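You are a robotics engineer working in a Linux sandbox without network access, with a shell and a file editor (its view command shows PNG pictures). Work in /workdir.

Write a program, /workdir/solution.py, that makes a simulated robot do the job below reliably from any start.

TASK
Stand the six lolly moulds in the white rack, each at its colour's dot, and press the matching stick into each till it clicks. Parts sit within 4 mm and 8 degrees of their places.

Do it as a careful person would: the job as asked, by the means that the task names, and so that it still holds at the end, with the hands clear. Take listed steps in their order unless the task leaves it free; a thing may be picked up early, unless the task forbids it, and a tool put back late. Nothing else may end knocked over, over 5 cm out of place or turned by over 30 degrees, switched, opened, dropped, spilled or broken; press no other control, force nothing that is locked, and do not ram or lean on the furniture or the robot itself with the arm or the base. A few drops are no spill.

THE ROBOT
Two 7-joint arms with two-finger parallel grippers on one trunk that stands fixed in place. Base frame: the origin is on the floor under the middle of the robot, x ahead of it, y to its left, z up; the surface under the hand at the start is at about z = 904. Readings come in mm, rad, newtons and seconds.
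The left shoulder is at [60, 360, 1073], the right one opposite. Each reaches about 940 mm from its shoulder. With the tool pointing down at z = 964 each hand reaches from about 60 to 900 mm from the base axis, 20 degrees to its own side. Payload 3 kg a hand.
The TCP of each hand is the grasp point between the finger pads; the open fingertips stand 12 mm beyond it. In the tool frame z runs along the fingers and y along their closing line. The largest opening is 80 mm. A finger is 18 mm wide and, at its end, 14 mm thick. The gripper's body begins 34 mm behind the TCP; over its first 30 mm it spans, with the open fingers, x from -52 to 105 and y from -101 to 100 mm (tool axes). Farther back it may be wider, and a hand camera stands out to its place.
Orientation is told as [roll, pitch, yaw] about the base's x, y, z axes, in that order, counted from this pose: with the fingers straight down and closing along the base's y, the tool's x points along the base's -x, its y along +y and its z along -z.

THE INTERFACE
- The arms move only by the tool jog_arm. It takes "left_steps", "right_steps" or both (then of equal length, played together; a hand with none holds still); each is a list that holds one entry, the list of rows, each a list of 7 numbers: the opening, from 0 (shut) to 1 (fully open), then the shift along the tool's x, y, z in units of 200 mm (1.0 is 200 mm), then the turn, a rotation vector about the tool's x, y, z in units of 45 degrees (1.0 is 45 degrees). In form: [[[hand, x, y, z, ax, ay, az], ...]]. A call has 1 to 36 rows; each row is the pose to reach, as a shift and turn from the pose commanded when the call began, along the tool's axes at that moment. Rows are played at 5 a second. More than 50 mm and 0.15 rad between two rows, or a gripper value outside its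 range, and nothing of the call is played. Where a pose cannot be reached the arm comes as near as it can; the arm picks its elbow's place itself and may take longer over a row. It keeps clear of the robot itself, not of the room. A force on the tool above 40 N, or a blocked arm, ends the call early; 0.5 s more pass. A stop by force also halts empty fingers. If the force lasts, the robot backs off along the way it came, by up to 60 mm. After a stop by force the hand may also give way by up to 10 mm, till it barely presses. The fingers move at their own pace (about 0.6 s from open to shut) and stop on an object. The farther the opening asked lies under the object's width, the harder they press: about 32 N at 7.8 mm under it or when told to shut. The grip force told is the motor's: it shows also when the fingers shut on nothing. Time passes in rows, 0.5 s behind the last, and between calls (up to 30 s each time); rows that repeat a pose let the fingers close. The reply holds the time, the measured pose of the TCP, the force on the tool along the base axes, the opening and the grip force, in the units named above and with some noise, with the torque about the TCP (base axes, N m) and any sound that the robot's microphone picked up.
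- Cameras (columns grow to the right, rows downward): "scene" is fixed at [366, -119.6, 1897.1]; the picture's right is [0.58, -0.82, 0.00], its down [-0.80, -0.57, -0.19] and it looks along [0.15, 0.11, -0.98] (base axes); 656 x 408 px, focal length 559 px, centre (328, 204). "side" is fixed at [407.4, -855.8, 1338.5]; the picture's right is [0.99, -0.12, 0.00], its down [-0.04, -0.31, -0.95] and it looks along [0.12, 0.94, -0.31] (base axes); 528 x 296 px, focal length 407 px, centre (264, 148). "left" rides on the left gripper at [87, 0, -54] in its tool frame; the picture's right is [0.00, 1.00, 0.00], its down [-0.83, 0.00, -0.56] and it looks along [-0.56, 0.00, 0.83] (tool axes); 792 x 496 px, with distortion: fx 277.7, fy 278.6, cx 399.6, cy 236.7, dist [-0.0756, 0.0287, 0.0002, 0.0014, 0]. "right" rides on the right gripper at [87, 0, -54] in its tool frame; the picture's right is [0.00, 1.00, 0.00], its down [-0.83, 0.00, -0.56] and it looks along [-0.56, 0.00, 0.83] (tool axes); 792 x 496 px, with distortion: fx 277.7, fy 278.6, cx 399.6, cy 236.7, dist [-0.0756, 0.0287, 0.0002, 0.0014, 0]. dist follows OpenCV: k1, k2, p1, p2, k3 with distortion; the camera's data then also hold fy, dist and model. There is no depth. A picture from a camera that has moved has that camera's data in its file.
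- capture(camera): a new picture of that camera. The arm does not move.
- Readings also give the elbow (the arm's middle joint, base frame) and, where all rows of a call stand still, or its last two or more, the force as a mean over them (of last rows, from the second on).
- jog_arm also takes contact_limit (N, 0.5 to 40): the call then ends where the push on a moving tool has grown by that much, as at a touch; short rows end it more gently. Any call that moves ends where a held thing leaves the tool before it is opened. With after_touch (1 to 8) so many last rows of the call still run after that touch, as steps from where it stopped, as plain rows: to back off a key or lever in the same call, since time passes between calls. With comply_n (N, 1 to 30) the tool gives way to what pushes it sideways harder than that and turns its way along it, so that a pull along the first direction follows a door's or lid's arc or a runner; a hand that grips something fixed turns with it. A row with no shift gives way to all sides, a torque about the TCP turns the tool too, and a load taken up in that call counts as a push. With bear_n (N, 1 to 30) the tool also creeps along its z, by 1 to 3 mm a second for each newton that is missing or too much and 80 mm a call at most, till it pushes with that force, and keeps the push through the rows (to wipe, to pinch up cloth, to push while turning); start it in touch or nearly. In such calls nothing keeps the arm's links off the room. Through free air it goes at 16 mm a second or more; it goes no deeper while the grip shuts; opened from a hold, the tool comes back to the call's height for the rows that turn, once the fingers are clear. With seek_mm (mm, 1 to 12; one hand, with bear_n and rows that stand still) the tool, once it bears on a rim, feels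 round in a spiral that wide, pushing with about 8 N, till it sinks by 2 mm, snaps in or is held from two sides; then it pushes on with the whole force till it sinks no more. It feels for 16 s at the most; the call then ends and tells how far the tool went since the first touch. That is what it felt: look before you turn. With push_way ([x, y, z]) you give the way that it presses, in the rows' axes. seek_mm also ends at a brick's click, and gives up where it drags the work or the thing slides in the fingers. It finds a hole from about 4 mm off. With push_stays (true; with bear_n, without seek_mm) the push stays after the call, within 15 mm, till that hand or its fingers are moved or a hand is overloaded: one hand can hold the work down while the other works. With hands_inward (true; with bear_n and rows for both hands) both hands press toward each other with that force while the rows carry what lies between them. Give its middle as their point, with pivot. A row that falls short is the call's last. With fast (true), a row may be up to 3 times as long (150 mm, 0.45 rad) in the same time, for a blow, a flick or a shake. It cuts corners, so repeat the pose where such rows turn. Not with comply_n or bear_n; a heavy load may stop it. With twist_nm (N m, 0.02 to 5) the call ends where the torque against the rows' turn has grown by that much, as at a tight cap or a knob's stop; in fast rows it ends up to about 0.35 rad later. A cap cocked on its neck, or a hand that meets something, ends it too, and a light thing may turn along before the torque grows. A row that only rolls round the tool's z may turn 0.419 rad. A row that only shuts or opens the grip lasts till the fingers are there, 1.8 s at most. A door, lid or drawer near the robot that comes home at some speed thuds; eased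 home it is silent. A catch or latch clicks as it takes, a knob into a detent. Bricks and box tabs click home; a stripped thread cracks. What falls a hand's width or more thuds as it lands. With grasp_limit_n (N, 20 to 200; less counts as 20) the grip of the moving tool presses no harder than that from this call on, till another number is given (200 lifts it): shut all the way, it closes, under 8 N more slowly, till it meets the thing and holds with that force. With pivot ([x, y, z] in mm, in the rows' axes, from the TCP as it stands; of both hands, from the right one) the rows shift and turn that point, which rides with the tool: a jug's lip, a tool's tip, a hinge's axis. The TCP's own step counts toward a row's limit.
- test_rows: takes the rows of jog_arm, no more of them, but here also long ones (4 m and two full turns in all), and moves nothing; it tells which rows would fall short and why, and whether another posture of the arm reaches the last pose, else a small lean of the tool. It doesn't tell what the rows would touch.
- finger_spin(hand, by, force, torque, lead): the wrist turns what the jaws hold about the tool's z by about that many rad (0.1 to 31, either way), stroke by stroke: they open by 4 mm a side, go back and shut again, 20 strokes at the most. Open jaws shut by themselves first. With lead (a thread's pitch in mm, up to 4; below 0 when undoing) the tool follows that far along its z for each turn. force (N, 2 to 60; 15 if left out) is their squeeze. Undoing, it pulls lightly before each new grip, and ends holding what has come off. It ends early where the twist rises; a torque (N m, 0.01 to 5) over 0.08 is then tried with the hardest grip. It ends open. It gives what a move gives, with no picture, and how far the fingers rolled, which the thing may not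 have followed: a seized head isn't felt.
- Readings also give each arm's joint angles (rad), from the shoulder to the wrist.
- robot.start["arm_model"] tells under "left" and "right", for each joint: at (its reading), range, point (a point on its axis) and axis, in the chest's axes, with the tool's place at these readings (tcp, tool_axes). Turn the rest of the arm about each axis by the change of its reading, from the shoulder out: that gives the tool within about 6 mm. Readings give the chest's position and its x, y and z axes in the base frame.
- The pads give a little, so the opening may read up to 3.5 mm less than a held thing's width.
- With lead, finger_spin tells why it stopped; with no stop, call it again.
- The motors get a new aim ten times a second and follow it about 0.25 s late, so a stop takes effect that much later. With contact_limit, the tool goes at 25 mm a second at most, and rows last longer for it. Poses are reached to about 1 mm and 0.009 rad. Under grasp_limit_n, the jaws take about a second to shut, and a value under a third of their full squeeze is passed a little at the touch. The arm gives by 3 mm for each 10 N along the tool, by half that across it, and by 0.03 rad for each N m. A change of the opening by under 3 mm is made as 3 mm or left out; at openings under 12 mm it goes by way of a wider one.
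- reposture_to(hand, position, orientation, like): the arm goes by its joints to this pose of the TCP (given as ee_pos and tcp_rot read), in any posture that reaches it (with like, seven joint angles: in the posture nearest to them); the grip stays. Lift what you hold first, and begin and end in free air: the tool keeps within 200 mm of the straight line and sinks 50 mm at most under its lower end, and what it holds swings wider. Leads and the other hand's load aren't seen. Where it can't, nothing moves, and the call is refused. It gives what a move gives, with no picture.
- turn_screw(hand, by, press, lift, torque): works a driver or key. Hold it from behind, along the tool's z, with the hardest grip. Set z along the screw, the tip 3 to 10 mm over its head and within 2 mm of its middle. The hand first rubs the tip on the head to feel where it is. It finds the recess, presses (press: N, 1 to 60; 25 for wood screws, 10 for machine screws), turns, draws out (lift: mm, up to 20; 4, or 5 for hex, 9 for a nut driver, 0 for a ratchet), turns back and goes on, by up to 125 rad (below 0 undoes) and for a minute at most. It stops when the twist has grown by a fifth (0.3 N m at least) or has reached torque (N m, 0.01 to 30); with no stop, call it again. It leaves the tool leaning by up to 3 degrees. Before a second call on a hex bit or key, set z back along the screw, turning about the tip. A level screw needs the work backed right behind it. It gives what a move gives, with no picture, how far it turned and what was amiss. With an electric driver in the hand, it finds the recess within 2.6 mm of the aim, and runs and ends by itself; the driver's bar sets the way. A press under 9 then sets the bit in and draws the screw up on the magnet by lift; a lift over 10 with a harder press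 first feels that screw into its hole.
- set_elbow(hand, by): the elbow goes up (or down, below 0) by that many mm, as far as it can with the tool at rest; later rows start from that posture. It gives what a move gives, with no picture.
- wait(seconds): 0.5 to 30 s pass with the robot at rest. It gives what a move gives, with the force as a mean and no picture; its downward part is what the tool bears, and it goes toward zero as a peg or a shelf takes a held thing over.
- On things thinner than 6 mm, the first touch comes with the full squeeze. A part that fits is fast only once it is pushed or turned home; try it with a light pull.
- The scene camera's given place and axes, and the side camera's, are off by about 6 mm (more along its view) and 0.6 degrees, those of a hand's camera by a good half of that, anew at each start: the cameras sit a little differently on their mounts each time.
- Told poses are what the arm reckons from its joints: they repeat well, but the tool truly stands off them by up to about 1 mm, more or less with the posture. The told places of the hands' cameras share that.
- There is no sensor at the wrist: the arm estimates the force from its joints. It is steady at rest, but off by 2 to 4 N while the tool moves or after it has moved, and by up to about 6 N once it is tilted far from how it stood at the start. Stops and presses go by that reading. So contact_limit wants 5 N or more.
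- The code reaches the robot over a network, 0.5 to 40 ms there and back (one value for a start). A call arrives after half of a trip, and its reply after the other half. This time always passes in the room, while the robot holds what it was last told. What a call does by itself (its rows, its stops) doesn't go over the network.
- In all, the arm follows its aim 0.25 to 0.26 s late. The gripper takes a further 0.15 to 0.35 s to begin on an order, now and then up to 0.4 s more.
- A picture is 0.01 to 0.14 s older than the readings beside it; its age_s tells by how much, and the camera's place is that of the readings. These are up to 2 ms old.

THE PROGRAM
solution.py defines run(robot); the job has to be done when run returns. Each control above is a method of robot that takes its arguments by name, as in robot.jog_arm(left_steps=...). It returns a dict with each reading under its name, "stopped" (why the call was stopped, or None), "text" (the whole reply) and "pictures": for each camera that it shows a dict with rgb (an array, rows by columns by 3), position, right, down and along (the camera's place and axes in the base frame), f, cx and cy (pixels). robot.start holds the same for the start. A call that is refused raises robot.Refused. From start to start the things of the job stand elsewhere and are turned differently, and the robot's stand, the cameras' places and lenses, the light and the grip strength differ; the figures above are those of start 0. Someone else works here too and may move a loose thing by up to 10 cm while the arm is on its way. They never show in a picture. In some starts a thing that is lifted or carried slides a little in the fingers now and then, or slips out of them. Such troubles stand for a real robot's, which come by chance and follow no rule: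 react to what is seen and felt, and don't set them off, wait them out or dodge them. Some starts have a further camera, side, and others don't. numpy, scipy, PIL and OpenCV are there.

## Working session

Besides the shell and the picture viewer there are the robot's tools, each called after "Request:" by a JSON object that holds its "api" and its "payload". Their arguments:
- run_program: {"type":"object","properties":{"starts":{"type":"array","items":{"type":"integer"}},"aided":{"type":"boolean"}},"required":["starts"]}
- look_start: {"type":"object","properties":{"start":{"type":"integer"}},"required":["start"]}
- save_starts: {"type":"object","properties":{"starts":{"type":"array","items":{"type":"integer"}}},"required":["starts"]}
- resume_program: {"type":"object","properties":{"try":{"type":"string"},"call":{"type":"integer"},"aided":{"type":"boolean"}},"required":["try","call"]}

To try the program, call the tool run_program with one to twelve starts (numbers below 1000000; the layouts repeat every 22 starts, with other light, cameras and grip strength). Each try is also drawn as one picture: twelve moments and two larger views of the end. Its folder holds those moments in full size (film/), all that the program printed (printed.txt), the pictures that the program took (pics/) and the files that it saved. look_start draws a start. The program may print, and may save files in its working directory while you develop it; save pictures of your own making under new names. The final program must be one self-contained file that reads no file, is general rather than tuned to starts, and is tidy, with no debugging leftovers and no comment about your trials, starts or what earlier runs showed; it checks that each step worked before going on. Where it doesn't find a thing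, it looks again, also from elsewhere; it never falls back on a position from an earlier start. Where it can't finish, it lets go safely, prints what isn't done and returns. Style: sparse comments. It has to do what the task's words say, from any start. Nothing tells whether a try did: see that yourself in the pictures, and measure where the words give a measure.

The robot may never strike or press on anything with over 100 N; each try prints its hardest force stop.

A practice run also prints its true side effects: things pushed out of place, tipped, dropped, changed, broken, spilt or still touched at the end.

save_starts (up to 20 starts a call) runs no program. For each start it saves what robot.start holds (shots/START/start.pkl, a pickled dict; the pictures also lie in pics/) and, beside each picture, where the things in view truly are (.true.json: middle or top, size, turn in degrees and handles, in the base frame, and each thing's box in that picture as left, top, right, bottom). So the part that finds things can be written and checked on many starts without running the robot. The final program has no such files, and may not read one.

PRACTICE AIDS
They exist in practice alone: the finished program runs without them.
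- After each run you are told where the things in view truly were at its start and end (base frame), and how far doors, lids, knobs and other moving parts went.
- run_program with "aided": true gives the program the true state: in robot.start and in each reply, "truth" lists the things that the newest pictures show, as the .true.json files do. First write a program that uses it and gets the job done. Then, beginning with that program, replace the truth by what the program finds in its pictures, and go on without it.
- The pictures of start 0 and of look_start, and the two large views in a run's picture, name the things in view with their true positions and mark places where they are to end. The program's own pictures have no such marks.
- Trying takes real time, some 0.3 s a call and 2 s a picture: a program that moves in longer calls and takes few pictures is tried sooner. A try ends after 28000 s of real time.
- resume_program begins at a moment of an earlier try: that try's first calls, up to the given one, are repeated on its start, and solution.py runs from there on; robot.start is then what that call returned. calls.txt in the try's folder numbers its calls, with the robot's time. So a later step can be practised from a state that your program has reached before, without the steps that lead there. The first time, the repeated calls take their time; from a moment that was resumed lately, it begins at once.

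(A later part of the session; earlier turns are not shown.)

View /workdir/v/a.png

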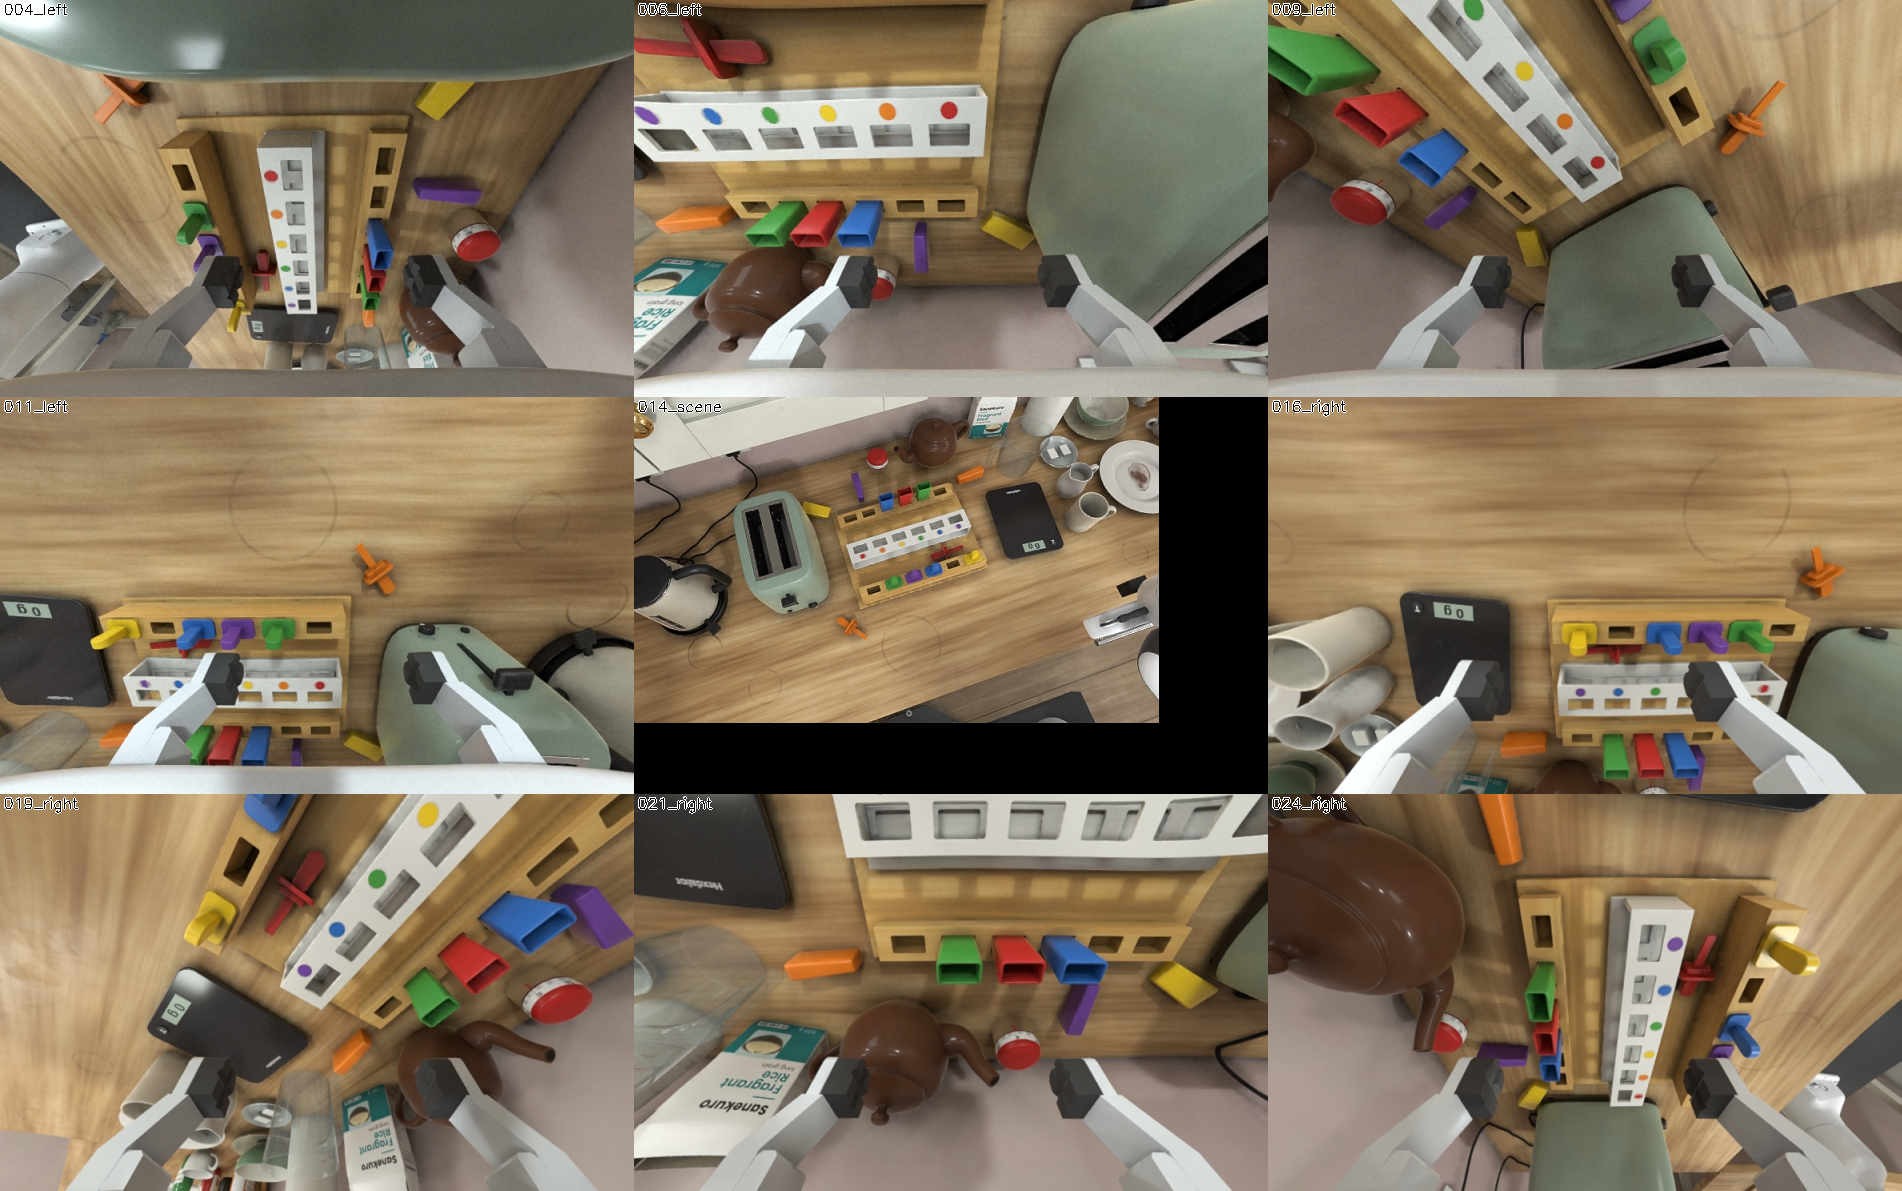

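Request:
{"api": "run_program", "payload": {"starts": [2,6,7,8,9,10,11,12], "aided": true}}

```text
start 2: the program ran to its end; ended at 28 s after 19 calls; force stops 0; side effects: none; picture: runs/009_start2/film.png
truly, at the start (base frame, mm): red lolly mould middle [713.0, -72.0, 954.0], turned -90.0 degrees; orange lolly mould middle [713.0, -180.0, 954.0], turned -90.0 degrees; yellow lolly mould middle [713.0, 90.0, 954.0], turned -90.0 degrees; green lolly mould middle [713.0, -126.0, 954.0], turned -90.0 degrees; blue lolly mould middle [713.0, -18.0, 954.0], turned -90.0 degrees; purple lolly mould middle [713.0, 36.0, 954.0], turned -90.0 degrees; red lolly stick middle [525.0, -126.0, 929.0], turned -174.0 degrees; orange lolly stick middle [522.0, 123.0, 929.0], turned -123.0 degrees; yellow lolly stick middle [441.0, -196.0, 951.0], turned -165.0 degrees; green lolly stick middle [528.0, 37.0, 929.0], turned 176.0 degrees; blue lolly stick middle [484.0, -72.0, 965.0], turned -90.0 degrees; purple lolly stick middle [484.0, -18.0, 965.0], turned -90.0 degrees; kitchen scale middle [560.0, -380.0, 913.0], turned -96.0 degrees; toaster lever middle [611.0, 280.0, 1030.0], slid to -0.0 (shut 0.0, open 76.0); kitchen scale tare button middle [469.0, -426.0, 923.0], slid to -0.0 (shut 0.0, open 2.0); measuring jug middle [745.0, -420.0, 976.0], turned 90.0 degrees
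truly, at the end (base frame, mm): red lolly mould middle [713.0, -72.0, 954.0], turned -90.0 degrees; orange lolly mould middle [713.0, -180.0, 954.0], turned -90.0 degrees; yellow lolly mould middle [713.0, 90.0, 954.0], turned -90.0 degrees; green lolly mould middle [713.0, -126.0, 954.0], turned -90.0 degrees; blue lolly mould middle [713.0, -18.0, 954.0], turned -90.0 degrees; purple lolly mould middle [713.0, 36.0, 954.0], turned -90.0 degrees; red lolly stick middle [525.0, -126.0, 929.0], turned -174.0 degrees; orange lolly stick middle [522.0, 123.0, 929.0], turned -123.0 degrees; yellow lolly stick middle [441.0, -196.0, 951.0], turned -165.0 degrees; green lolly stick middle [528.0, 37.0, 929.0], turned 176.0 degrees; blue lolly stick middle [484.0, -72.0, 965.0], turned -90.0 degrees; purple lolly stick middle [484.0, -18.0, 965.0], turned -90.0 degrees; teapot lid middle [856.0, -209.0, 1033.0], turned -80.0 degrees; lolly rack middle [604.0, -45.0, 940.0], turned -90.0 degrees; teapot middle [855.0, -205.0, 963.0], turned -80.0 degrees; drying board middle [600.0, -45.0, 936.0], turned -90.0 degrees
truly, parts that move: toaster lever slides from 0 (shut) to 76 (open) mm: -0 at the start, -0 to -0 on the way, -0 at the end; kitchen scale tare button slides from 0 (shut) to 2 (open) mm: -0 at the start, -0 to -0 on the way, -0 at the end; toaster browning dial turns from 0 (shut) to 250 (open) degrees: 100 at the start, 100 to 100 on the way, 100 at the end; dial turns from 0 (shut) to 355 (open) degrees: 0 at the start, 0 to 0 on the way, 0 at the end; kettle lid turns from 0 (shut) to 82 (open) degrees: -0 at the start, -0 to -0 on the way, -0 at the end; kettle switch turns from 0 (shut) to 14 (open) degrees: 0 at the start, 0 to 0 on the way, 0 at the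 end
27.7 66 00:57:01

start 6: the program ran to its end; ended at 28 s after 19 calls; force stops 0; side effects: none; picture: runs/009_start6/film.png
truly, at the start (base frame, mm): red lolly mould middle [713.0, -122.0, 954.0], turned -90.0 degrees; orange lolly mould middle [718.0, -313.0, 944.0], turned 178.0 degrees; yellow lolly mould middle [713.0, 40.0, 954.0], turned -90.0 degrees; green lolly mould middle [713.0, -176.0, 954.0], turned -90.0 degrees; blue lolly mould middle [713.0, -68.0, 954.0], turned -90.0 degrees; purple lolly mould middle [713.0, -14.0, 954.0], turned -90.0 degrees; red lolly stick middle [484.0, -176.0, 965.0], turned -90.0 degrees; orange lolly stick middle [530.0, 28.0, 929.0], turned -151.0 degrees; yellow lolly stick middle [421.0, -323.0, 919.0], turned -26.0 degrees; green lolly stick middle [529.0, -39.0, 929.0], turned -167.0 degrees; blue lolly stick middle [484.0, -122.0, 965.0], turned -90.0 degrees; purple lolly stick middle [484.0, -68.0, 965.0], turned -90.0 degrees; toaster lever middle [611.0, 230.0, 1030.0], slid to -0.0 (shut 0.0, open 76.0); kitchen scale tare button middle [469.0, -476.0, 923.0], slid to -0.0 (shut 0.0, open 2.0); toaster middle [642.0, 230.0, 999.0], turned -90.0 degrees; kitchen scale middle [560.0, -430.0, 913.0], turned -96.0 degrees
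truly, at the end (base frame, mm): red lolly mould middle [713.0, -122.0, 954.0], turned -90.0 degrees; orange lolly mould middle [718.0, -313.0, 944.0], turned 178.0 degrees; yellow lolly mould middle [713.0, 40.0, 954.0], turned -90.0 degrees; green lolly mould middle [713.0, -176.0, 954.0], turned -90.0 degrees; blue lolly mould middle [713.0, -68.0, 954.0], turned -90.0 degrees; purple lolly mould middle [713.0, -14.0, 954.0], turned -90.0 degrees; red lolly stick middle [484.0, -176.0, 965.0], turned -90.0 degrees; orange lolly stick middle [530.0, 28.0, 929.0], turned -151.0 degrees; yellow lolly stick middle [421.0, -323.0, 919.0], turned -26.0 degrees; green lolly stick middle [529.0, -39.0, 929.0], turned -167.0 degrees; blue lolly stick middle [484.0, -122.0, 965.0], turned -90.0 degrees; purple lolly stick middle [484.0, -68.0, 965.0], turned -90.0 degrees; teapot lid middle [856.0, -259.0, 1033.0], turned -80.0 degrees; lolly rack middle [604.0, -95.0, 940.0], turned -90.0 degrees; teapot middle [855.0, -255.0, 963.0], turned -80.0 degrees; drying board middle [600.0, -95.0, 936.0], turned -90.0 degrees
truly, parts that move: toaster lever slides from 0 (shut) to 76 (open) mm: -0 at the start, -0 to -0 on the way, -0 at the end; kitchen scale tare button slides from 0 (shut) to 2 (open) mm: -0 at the start, -0 to -0 on the way, -0 at the end; toaster browning dial turns from 0 (shut) to 250 (open) degrees: 100 at the start, 100 to 100 on the way, 100 at the end; dial turns from 0 (shut) to 355 (open) degrees: 0 at the start, 0 to 0 on the way, 0 at the end; kettle switch turns from 0 (shut) to 14 (open) degrees: 0 at the start, 0 to 0 on the way, 0 at the end; toaster cancel button slides from 0 (shut) to 2 (open) mm: -0 at the start, -0 to -0 on the way, -0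 at the end
27.5 66 00:57:02

start 7: the program ran to its end; ended at 29 s after 19 calls; force stops 0; side effects: none; picture: runs/009_start7/film.png
truly, at the start (base frame, mm): red lolly mould middle [763.0, -122.0, 954.0], turned -90.0 degrees; orange lolly mould middle [763.0, -230.0, 954.0], turned -90.0 degrees; yellow lolly mould middle [727.0, 111.0, 948.0], turned -50.0 degrees; green lolly mould middle [763.0, -176.0, 954.0], turned -90.0 degrees; blue lolly mould middle [763.0, -68.0, 954.0], turned -90.0 degrees; purple lolly mould middle [763.0, -14.0, 954.0], turned -90.0 degrees; red lolly stick middle [353.0, -188.0, 919.0], turned -92.0 degrees; orange lolly stick middle [575.0, 69.0, 929.0], turned -6.0 degrees; yellow lolly stick middle [563.0, -297.0, 919.0], turned -37.0 degrees; green lolly stick middle [581.0, -17.0, 929.0], turned -8.0 degrees; blue lolly stick middle [534.0, -122.0, 965.0], turned -90.0 degrees; purple lolly stick middle [534.0, -68.0, 965.0], turned -90.0 degrees; toaster lever middle [661.0, 230.0, 1030.0], slid to -0.0 (shut 0.0, open 76.0); toaster middle [692.0, 230.0, 999.0], turned -90.0 degrees; toaster browning dial middle [552.0, 200.0, 942.0], turned to 100.0 degrees (shut 0.0, open 250.0); toaster cancel button middle [555.0, 260.0, 942.0], slid to -0.0 (shut 0.0, open 2.0)
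truly, at the end (base frame, mm): red lolly mould middle [763.0, -122.0, 954.0], turned -90.0 degrees; orange lolly mould middle [763.0, -230.0, 954.0], turned -90.0 degrees; yellow lolly mould middle [727.0, 111.0, 948.0], turned -50.0 degrees; green lolly mould middle [763.0, -176.0, 954.0], turned -90.0 degrees; blue lolly mould middle [763.0, -68.0, 954.0], turned -90.0 degrees; purple lolly mould middle [763.0, -14.0, 954.0], turned -90.0 degrees; red lolly stick middle [353.0, -188.0, 919.0], turned -92.0 degrees; orange lolly stick middle [575.0, 69.0, 929.0], turned -6.0 degrees; yellow lolly stick middle [563.0, -297.0, 919.0], turned -37.0 degrees; green lolly stick middle [581.0, -17.0, 929.0], turned -8.0 degrees; blue lolly stick middle [534.0, -122.0, 965.0], turned -90.0 degrees; purple lolly stick middle [534.0, -68.0, 965.0], turned -90.0 degrees; teapot lid middle [906.0, -259.0, 1033.0], turned -80.0 degrees; lolly rack middle [654.0, -95.0, 940.0], turned -90.0 degrees; teapot middle [905.0, -255.0, 963.0], turned -80.0 degrees; drying board middle [650.0, -95.0, 936.0], turned -90.0 degrees
truly, parts that move: toaster lever slides from 0 (shut) to 76 (open) mm: -0 at the start, -0 to -0 on the way, -0 at the end; toaster browning dial turns from 0 (shut) to 250 (open) degrees: 100 at the start, 100 to 100 on the way, 100 at the end; toaster cancel button slides from 0 (shut) to 2 (open) mm: -0 at the start, -0 to -0 on the way, -0 at the end; kitchen scale tare button slides from 0 (shut) to 2 (open) mm: -0 at the start, -0 to -0 on the way, -0 at the end; dial turns from 0 (shut) to 355 (open) degrees: 0 at the start, 0 to 0 on the way, 0 at the end; kettle switch turns from 0 (shut) to 14 (open) degrees: 0 at the start, 0 to 0 on the way, 0 at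 the end; kettle lid turns from 0 (shut) to 82 (open) degrees: -0 at the start, -0 to -0 on the way, -0 at the end
29.4 68 00:57:03

start 8: the program ran to its end; ended at 27 s after 19 calls; force stops 0; side effects: none; picture: runs/009_start8/film.png
truly, at the start (base frame, mm): red lolly mould middle [671.0, -116.0, 954.0], turned 85.0 degrees; orange lolly mould middle [679.0, -230.0, 954.0], turned -105.0 degrees; yellow lolly mould middle [668.0, 42.0, 954.0], turned -92.0 degrees; green lolly mould middle [713.0, -176.0, 954.0], turned -90.0 degrees; blue lolly mould middle [713.0, -68.0, 954.0], turned -90.0 degrees; purple lolly mould middle [713.0, -14.0, 954.0], turned -90.0 degrees; red lolly stick middle [484.0, -176.0, 965.0], turned -90.0 degrees; orange lolly stick middle [510.0, 108.0, 919.0], turned -150.0 degrees; yellow lolly stick middle [441.0, -262.0, 951.0], turned -178.0 degrees; green lolly stick middle [484.0, -14.0, 965.0], turned -90.0 degrees; blue lolly stick middle [484.0, -122.0, 965.0], turned -90.0 degrees; purple lolly stick middle [484.0, -68.0, 965.0], turned -90.0 degrees; toaster lever middle [611.0, 230.0, 1030.0], slid to -0.0 (shut 0.0, open 76.0); toaster browning dial middle [502.0, 200.0, 942.0], turned to 100.0 degrees (shut 0.0, open 250.0); toaster middle [642.0, 230.0, 999.0], turned -90.0 degrees; toaster cancel button middle [505.0, 260.0, 942.0], slid to -0.0 (shut 0.0, open 2.0)
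truly, at the end (base frame, mm): red lolly mould middle [671.0, -116.0, 954.0], turned 85.0 degrees; orange lolly mould middle [679.0, -230.0, 954.0], turned -105.0 degrees; yellow lolly mould middle [668.0, 42.0, 954.0], turned -92.0 degrees; green lolly mould middle [713.0, -176.0, 954.0], turned -90.0 degrees; blue lolly mould middle [713.0, -68.0, 954.0], turned -90.0 degrees; purple lolly mould middle [713.0, -14.0, 954.0], turned -90.0 degrees; red lolly stick middle [484.0, -176.0, 965.0], turned -90.0 degrees; orange lolly stick middle [510.0, 108.0, 919.0], turned -150.0 degrees; yellow lolly stick middle [441.0, -262.0, 951.0], turned -178.0 degrees; green lolly stick middle [484.0, -14.0, 965.0], turned -90.0 degrees; blue lolly stick middle [484.0, -122.0, 965.0], turned -90.0 degrees; purple lolly stick middle [484.0, -68.0, 965.0], turned -90.0 degrees; teapot lid middle [856.0, -259.0, 1033.0], turned -80.0 degrees; lolly rack middle [604.0, -95.0, 940.0], turned -90.0 degrees; teapot middle [855.0, -255.0, 963.0], turned -80.0 degrees; drying board middle [600.0, -95.0, 936.0], turned -90.0 degrees
truly, parts that move: toaster lever slides from 0 (shut) to 76 (open) mm: -0 at the start, -0 to -0 on the way, -0 at the end; toaster browning dial turns from 0 (shut) to 250 (open) degrees: 100 at the start, 100 to 100 on the way, 100 at the end; toaster cancel button slides from 0 (shut) to 2 (open) mm: -0 at the start, -0 to -0 on the way, -0 at the end; dial turns from 0 (shut) to 355 (open) degrees: 0 at the start, 0 to 0 on the way, 0 at the end; kitchen scale tare button slides from 0 (shut) to 2 (open) mm: -0 at the start, -0 to -0 on the way, -0 at the end; kettle lid turns from 0 (shut) to 82 (open) degrees: -0 at the start, -0 to -0 on the way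, -0 at the end; kettle switch turns from 0 (shut) to 14 (open) degrees: 0 at the start, 0 to 0 on the way, 0 at the end
27.2 66 00:56:10

start 9: the program ran to its end; ended at 28 s after 19 calls; force stops 0; side effects: none; picture: runs/009_start9/film.png
truly, at the start (base frame, mm): red lolly mould middle [763.0, -22.0, 954.0], turned -90.0 degrees; orange lolly mould middle [769.0, -230.0, 914.0], turned -161.0 degrees; yellow lolly mould middle [763.0, 140.0, 954.0], turned -90.0 degrees; green lolly mould middle [724.0, -76.0, 954.0], turned 89.0 degrees; blue lolly mould middle [763.0, 32.0, 954.0], turned -90.0 degrees; purple lolly mould middle [763.0, 86.0, 954.0], turned -90.0 degrees; red lolly stick middle [586.0, -118.0, 929.0], turned -13.0 degrees; orange lolly stick middle [571.0, 189.0, 929.0], turned 54.0 degrees; yellow lolly stick middle [444.0, -132.0, 919.0], turned -81.0 degrees; green lolly stick middle [372.0, 145.0, 927.0], turned 129.0 degrees; blue lolly stick middle [534.0, -22.0, 965.0], turned -90.0 degrees; purple lolly stick middle [534.0, 32.0, 965.0], turned -90.0 degrees; toaster lever middle [661.0, 330.0, 1030.0], slid to -0.0 (shut 0.0, open 76.0); toaster browning dial middle [552.0, 300.0, 942.0], turned to 100.0 degrees (shut 0.0, open 250.0); toaster middle [692.0, 330.0, 999.0], turned -90.0 degrees; toaster cancel button middle [555.0, 360.0, 942.0], slid to -0.0 (shut 0.0, open 2.0)
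truly, at the end (base frame, mm): red lolly mould middle [763.0, -22.0, 954.0], turned -90.0 degrees; orange lolly mould middle [769.0, -230.0, 914.0], turned -161.0 degrees; yellow lolly mould middle [763.0, 140.0, 954.0], turned -90.0 degrees; green lolly mould middle [724.0, -76.0, 954.0], turned 89.0 degrees; blue lolly mould middle [763.0, 32.0, 954.0], turned -90.0 degrees; purple lolly mould middle [763.0, 86.0, 954.0], turned -90.0 degrees; red lolly stick middle [586.0, -118.0, 929.0], turned -13.0 degrees; orange lolly stick middle [571.0, 189.0, 929.0], turned 54.0 degrees; yellow lolly stick middle [444.0, -132.0, 919.0], turned -81.0 degrees; green lolly stick middle [372.0, 145.0, 927.0], turned 129.0 degrees; blue lolly stick middle [534.0, -22.0, 965.0], turned -90.0 degrees; purple lolly stick middle [534.0, 32.0, 965.0], turned -90.0 degrees; teapot lid middle [906.0, -159.0, 1033.0], turned -80.0 degrees; lolly rack middle [654.0, 5.0, 940.0], turned -90.0 degrees; teapot middle [905.0, -155.0, 963.0], turned -80.0 degrees; drying board middle [650.0, 5.0, 936.0], turned -90.0 degrees
truly, parts that move: toaster lever slides from 0 (shut) to 76 (open) mm: -0 at the start, -0 to -0 on the way, -0 at the end; toaster browning dial turns from 0 (shut) to 250 (open) degrees: 100 at the start, 100 to 100 on the way, 100 at the end; toaster cancel button slides from 0 (shut) to 2 (open) mm: -0 at the start, -0 to -0 on the way, -0 at the end; dial turns from 0 (shut) to 355 (open) degrees: 0 at the start, 0 to 0 on the way, 0 at the end; kitchen scale tare button slides from 0 (shut) to 2 (open) mm: -0 at the start, -0 to -0 on the way, -0 at the end
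27.5 66 00:56:15

start 10: the program ran to its end; ended at 29 s after 19 calls; force stops 0; side effects: none; picture: runs/009_start10/film.png
truly, at the start (base frame, mm): red lolly mould middle [763.0, -122.0, 954.0], turned -90.0 degrees; orange lolly mould middle [763.0, -230.0, 954.0], turned -90.0 degrees; yellow lolly mould middle [724.0, 105.0, 944.0], turned 177.0 degrees; green lolly mould middle [763.0, -176.0, 954.0], turned -90.0 degrees; blue lolly mould middle [763.0, -68.0, 954.0], turned -90.0 degrees; purple lolly mould middle [763.0, -14.0, 954.0], turned -90.0 degrees; red lolly stick middle [534.0, -176.0, 965.0], turned -90.0 degrees; orange lolly stick middle [528.0, 116.0, 919.0], turned 108.0 degrees; yellow lolly stick middle [541.0, -318.0, 924.0], turned 179.0 degrees; green lolly stick middle [350.0, -93.0, 919.0], turned 6.0 degrees; blue lolly stick middle [534.0, -122.0, 965.0], turned -90.0 degrees; purple lolly stick middle [534.0, -68.0, 965.0], turned -90.0 degrees; toaster lever middle [661.0, 230.0, 1030.0], slid to -0.0 (shut 0.0, open 76.0); toaster middle [692.0, 230.0, 999.0], turned -90.0 degrees; toaster browning dial middle [552.0, 200.0, 942.0], turned to 100.0 degrees (shut 0.0, open 250.0); toaster cancel button middle [555.0, 260.0, 942.0], slid to -0.0 (shut 0.0, open 2.0)
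truly, at the end (base frame, mm): red lolly mould middle [763.0, -122.0, 954.0], turned -90.0 degrees; orange lolly mould middle [763.0, -230.0, 954.0], turned -90.0 degrees; yellow lolly mould middle [724.0, 105.0, 944.0], turned 177.0 degrees; green lolly mould middle [763.0, -176.0, 954.0], turned -90.0 degrees; blue lolly mould middle [763.0, -68.0, 954.0], turned -90.0 degrees; purple lolly mould middle [763.0, -14.0, 954.0], turned -90.0 degrees; red lolly stick middle [534.0, -176.0, 965.0], turned -90.0 degrees; orange lolly stick middle [528.0, 116.0, 919.0], turned 108.0 degrees; yellow lolly stick middle [541.0, -318.0, 924.0], turned 179.0 degrees; green lolly stick middle [350.0, -93.0, 919.0], turned 6.0 degrees; blue lolly stick middle [534.0, -122.0, 965.0], turned -90.0 degrees; purple lolly stick middle [534.0, -68.0, 965.0], turned -90.0 degrees; teapot lid middle [906.0, -259.0, 1033.0], turned -80.0 degrees; teapot middle [905.0, -255.0, 963.0], turned -80.0 degrees; lolly rack middle [654.0, -95.0, 940.0], turned -90.0 degrees; drying board middle [650.0, -95.0, 936.0], turned -90.0 degrees
truly, parts that move: toaster lever slides from 0 (shut) to 76 (open) mm: -0 at the start, -0 to -0 on the way, -0 at the end; toaster browning dial turns from 0 (shut) to 250 (open) degrees: 100 at the start, 100 to 100 on the way, 100 at the end; toaster cancel button slides from 0 (shut) to 2 (open) mm: -0 at the start, -0 to -0 on the way, -0 at the end; kitchen scale tare button slides from 0 (shut) to 2 (open) mm: -0 at the start, -0 to -0 on the way, -0 at the end; kettle switch turns from 0 (shut) to 14 (open) degrees: 0 at the start, 0 to 0 on the way, 0 at the end; kettle lid turns from 0 (shut) to 82 (open) degrees: -0 at the start, -0 to -0 on the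 way, -0 at the end
28.8 71 00:56:17

start 11: the program ran to its end; ended at 27 s after 19 calls; force stops 0; side effects: none; picture: runs/009_start11/film.png
truly, at the start (base frame, mm): red lolly mould middle [763.0, -122.0, 954.0], turned -90.0 degrees; orange lolly mould middle [763.0, -230.0, 954.0], turned -90.0 degrees; yellow lolly mould middle [836.0, 57.0, 914.0], turned -92.0 degrees; green lolly mould middle [763.0, -176.0, 954.0], turned -90.0 degrees; blue lolly mould middle [763.0, -68.0, 954.0], turned -90.0 degrees; purple lolly mould middle [847.0, -20.0, 914.0], turned 103.0 degrees; red lolly stick middle [534.0, -176.0, 965.0], turned -90.0 degrees; orange lolly stick middle [433.0, -3.0, 919.0], turned 17.0 degrees; yellow lolly stick middle [534.0, -230.0, 965.0], turned -90.0 degrees; green lolly stick middle [534.0, -14.0, 965.0], turned -90.0 degrees; blue lolly stick middle [534.0, -122.0, 965.0], turned -90.0 degrees; purple lolly stick middle [534.0, -68.0, 965.0], turned -90.0 degrees; toaster browning dial middle [552.0, 200.0, 942.0], turned to 100.0 degrees (shut 0.0, open 250.0); toaster lever middle [661.0, 230.0, 1030.0], slid to -0.0 (shut 0.0, open 76.0); toaster cancel button middle [555.0, 260.0, 942.0], slid to -0.0 (shut 0.0, open 2.0); kitchen scale tare button middle [519.0, -476.0, 923.0], slid to -0.0 (shut 0.0, open 2.0)
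truly, at the end (base frame, mm): red lolly mould middle [763.0, -122.0, 954.0], turned -90.0 degrees; orange lolly mould middle [763.0, -230.0, 954.0], turned -90.0 degrees; yellow lolly mould middle [836.0, 57.0, 914.0], turned -92.0 degrees; green lolly mould middle [763.0, -176.0, 954.0], turned -90.0 degrees; blue lolly mould middle [763.0, -68.0, 954.0], turned -90.0 degrees; purple lolly mould middle [847.0, -20.0, 914.0], turned 103.0 degrees; red lolly stick middle [534.0, -176.0, 965.0], turned -90.0 degrees; orange lolly stick middle [433.0, -3.0, 919.0], turned 17.0 degrees; yellow lolly stick middle [534.0, -230.0, 965.0], turned -90.0 degrees; green lolly stick middle [534.0, -14.0, 965.0], turned -90.0 degrees; blue lolly stick middle [534.0, -122.0, 965.0], turned -90.0 degrees; purple lolly stick middle [534.0, -68.0, 965.0], turned -90.0 degrees; teapot lid middle [906.0, -259.0, 1033.0], turned -80.0 degrees; lolly rack middle [654.0, -95.0, 940.0], turned -90.0 degrees; teapot middle [905.0, -255.0, 963.0], turned -80.0 degrees; drying board middle [650.0, -95.0, 936.0], turned -90.0 degrees
truly, parts that move: toaster browning dial turns from 0 (shut) to 250 (open) degrees: 100 at the start, 100 to 100 on the way, 100 at the end; toaster lever slides from 0 (shut) to 76 (open) mm: -0 at the start, -0 to -0 on the way, -0 at the end; toaster cancel button slides from 0 (shut) to 2 (open) mm: -0 at the start, -0 to -0 on the way, -0 at the end; kitchen scale tare button slides from 0 (shut) to 2 (open) mm: -0 at the start, -0 to -0 on the way, -0 at the end; kettle switch turns from 0 (shut) to 14 (open) degrees: 0 at the start, 0 to 0 on the way, 0 at the end; kettle lid turns from 0 (shut) to 82 (open) degrees: -0 at the start, -0 to -0 on the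 way, -0 at the end
26.6 65 00:56:12

start 12: the program ran to its end; ended at 28 s after 19 calls; force stops 0; side effects: none; picture: runs/009_start12/film.png
truly, at the start (base frame, mm): red lolly mould middle [713.0, -172.0, 954.0], turned -90.0 degrees; orange lolly mould middle [729.0, -384.0, 922.0], turned 94.0 degrees; yellow lolly mould middle [713.0, -10.0, 954.0], turned -90.0 degrees; green lolly mould middle [668.0, -264.0, 954.0], turned -90.0 degrees; blue lolly mould middle [713.0, -118.0, 954.0], turned -90.0 degrees; purple lolly mould middle [713.0, -64.0, 954.0], turned -90.0 degrees; red lolly stick middle [484.0, -226.0, 965.0], turned -90.0 degrees; orange lolly stick middle [464.0, 100.0, 927.0], turned 141.0 degrees; yellow lolly stick middle [494.0, -362.0, 927.0], turned -93.0 degrees; green lolly stick middle [484.0, -64.0, 965.0], turned -90.0 degrees; blue lolly stick middle [484.0, -172.0, 965.0], turned -90.0 degrees; purple lolly stick middle [484.0, -118.0, 965.0], turned -90.0 degrees; toaster lever middle [611.0, 180.0, 1030.0], slid to -0.0 (shut 0.0, open 76.0); toaster middle [642.0, 180.0, 999.0], turned -90.0 degrees; toaster browning dial middle [502.0, 150.0, 942.0], turned to 100.0 degrees (shut 0.0, open 250.0); kitchen scale tare button middle [469.0, -526.0, 923.0], slid to -0.0 (shut 0.0, open 2.0)
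truly, at the end (base frame, mm): red lolly mould middle [713.0, -172.0, 954.0], turned -90.0 degrees; orange lolly mould middle [729.0, -384.0, 922.0], turned 94.0 degrees; yellow lolly mould middle [713.0, -10.0, 954.0], turned -90.0 degrees; green lolly mould middle [668.0, -264.0, 954.0], turned -90.0 degrees; blue lolly mould middle [713.0, -118.0, 954.0], turned -90.0 degrees; purple lolly mould middle [713.0, -64.0, 954.0], turned -90.0 degrees; red lolly stick middle [484.0, -226.0, 965.0], turned -90.0 degrees; orange lolly stick middle [464.0, 100.0, 927.0], turned 141.0 degrees; yellow lolly stick middle [494.0, -362.0, 927.0], turned -93.0 degrees; green lolly stick middle [484.0, -64.0, 965.0], turned -90.0 degrees; blue lolly stick middle [484.0, -172.0, 965.0], turned -90.0 degrees; purple lolly stick middle [484.0, -118.0, 965.0], turned -90.0 degrees; teapot lid middle [856.0, -309.0, 1033.0], turned -80.0 degrees; lolly rack middle [604.0, -145.0, 940.0], turned -90.0 degrees; teapot middle [855.0, -305.0, 963.0], turned -80.0 degrees; drying board middle [600.0, -145.0, 936.0], turned -90.0 degrees
truly, parts that move: toaster lever slides from 0 (shut) to 76 (open) mm: -0 at the start, -0 to -0 on the way, -0 at the end; toaster browning dial turns from 0 (shut) to 250 (open) degrees: 100 at the start, 100 to 100 on the way, 100 at the end; kitchen scale tare button slides from 0 (shut) to 2 (open) mm: -0 at the start, -0 to -0 on the way, -0 at the end; dial turns from 0 (shut) to 355 (open) degrees: 0 at the start, 0 to 0 on the way, 0 at the end; kettle lid turns from 0 (shut) to 82 (open) degrees: -0 at the start, -0 to -0 on the way, -0 at the end; kettle switch turns from 0 (shut) to 14 (open) degrees: 0 at the start, 0 to 0 on the way, 0 at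 the end
27.5 67 00:57:02
```

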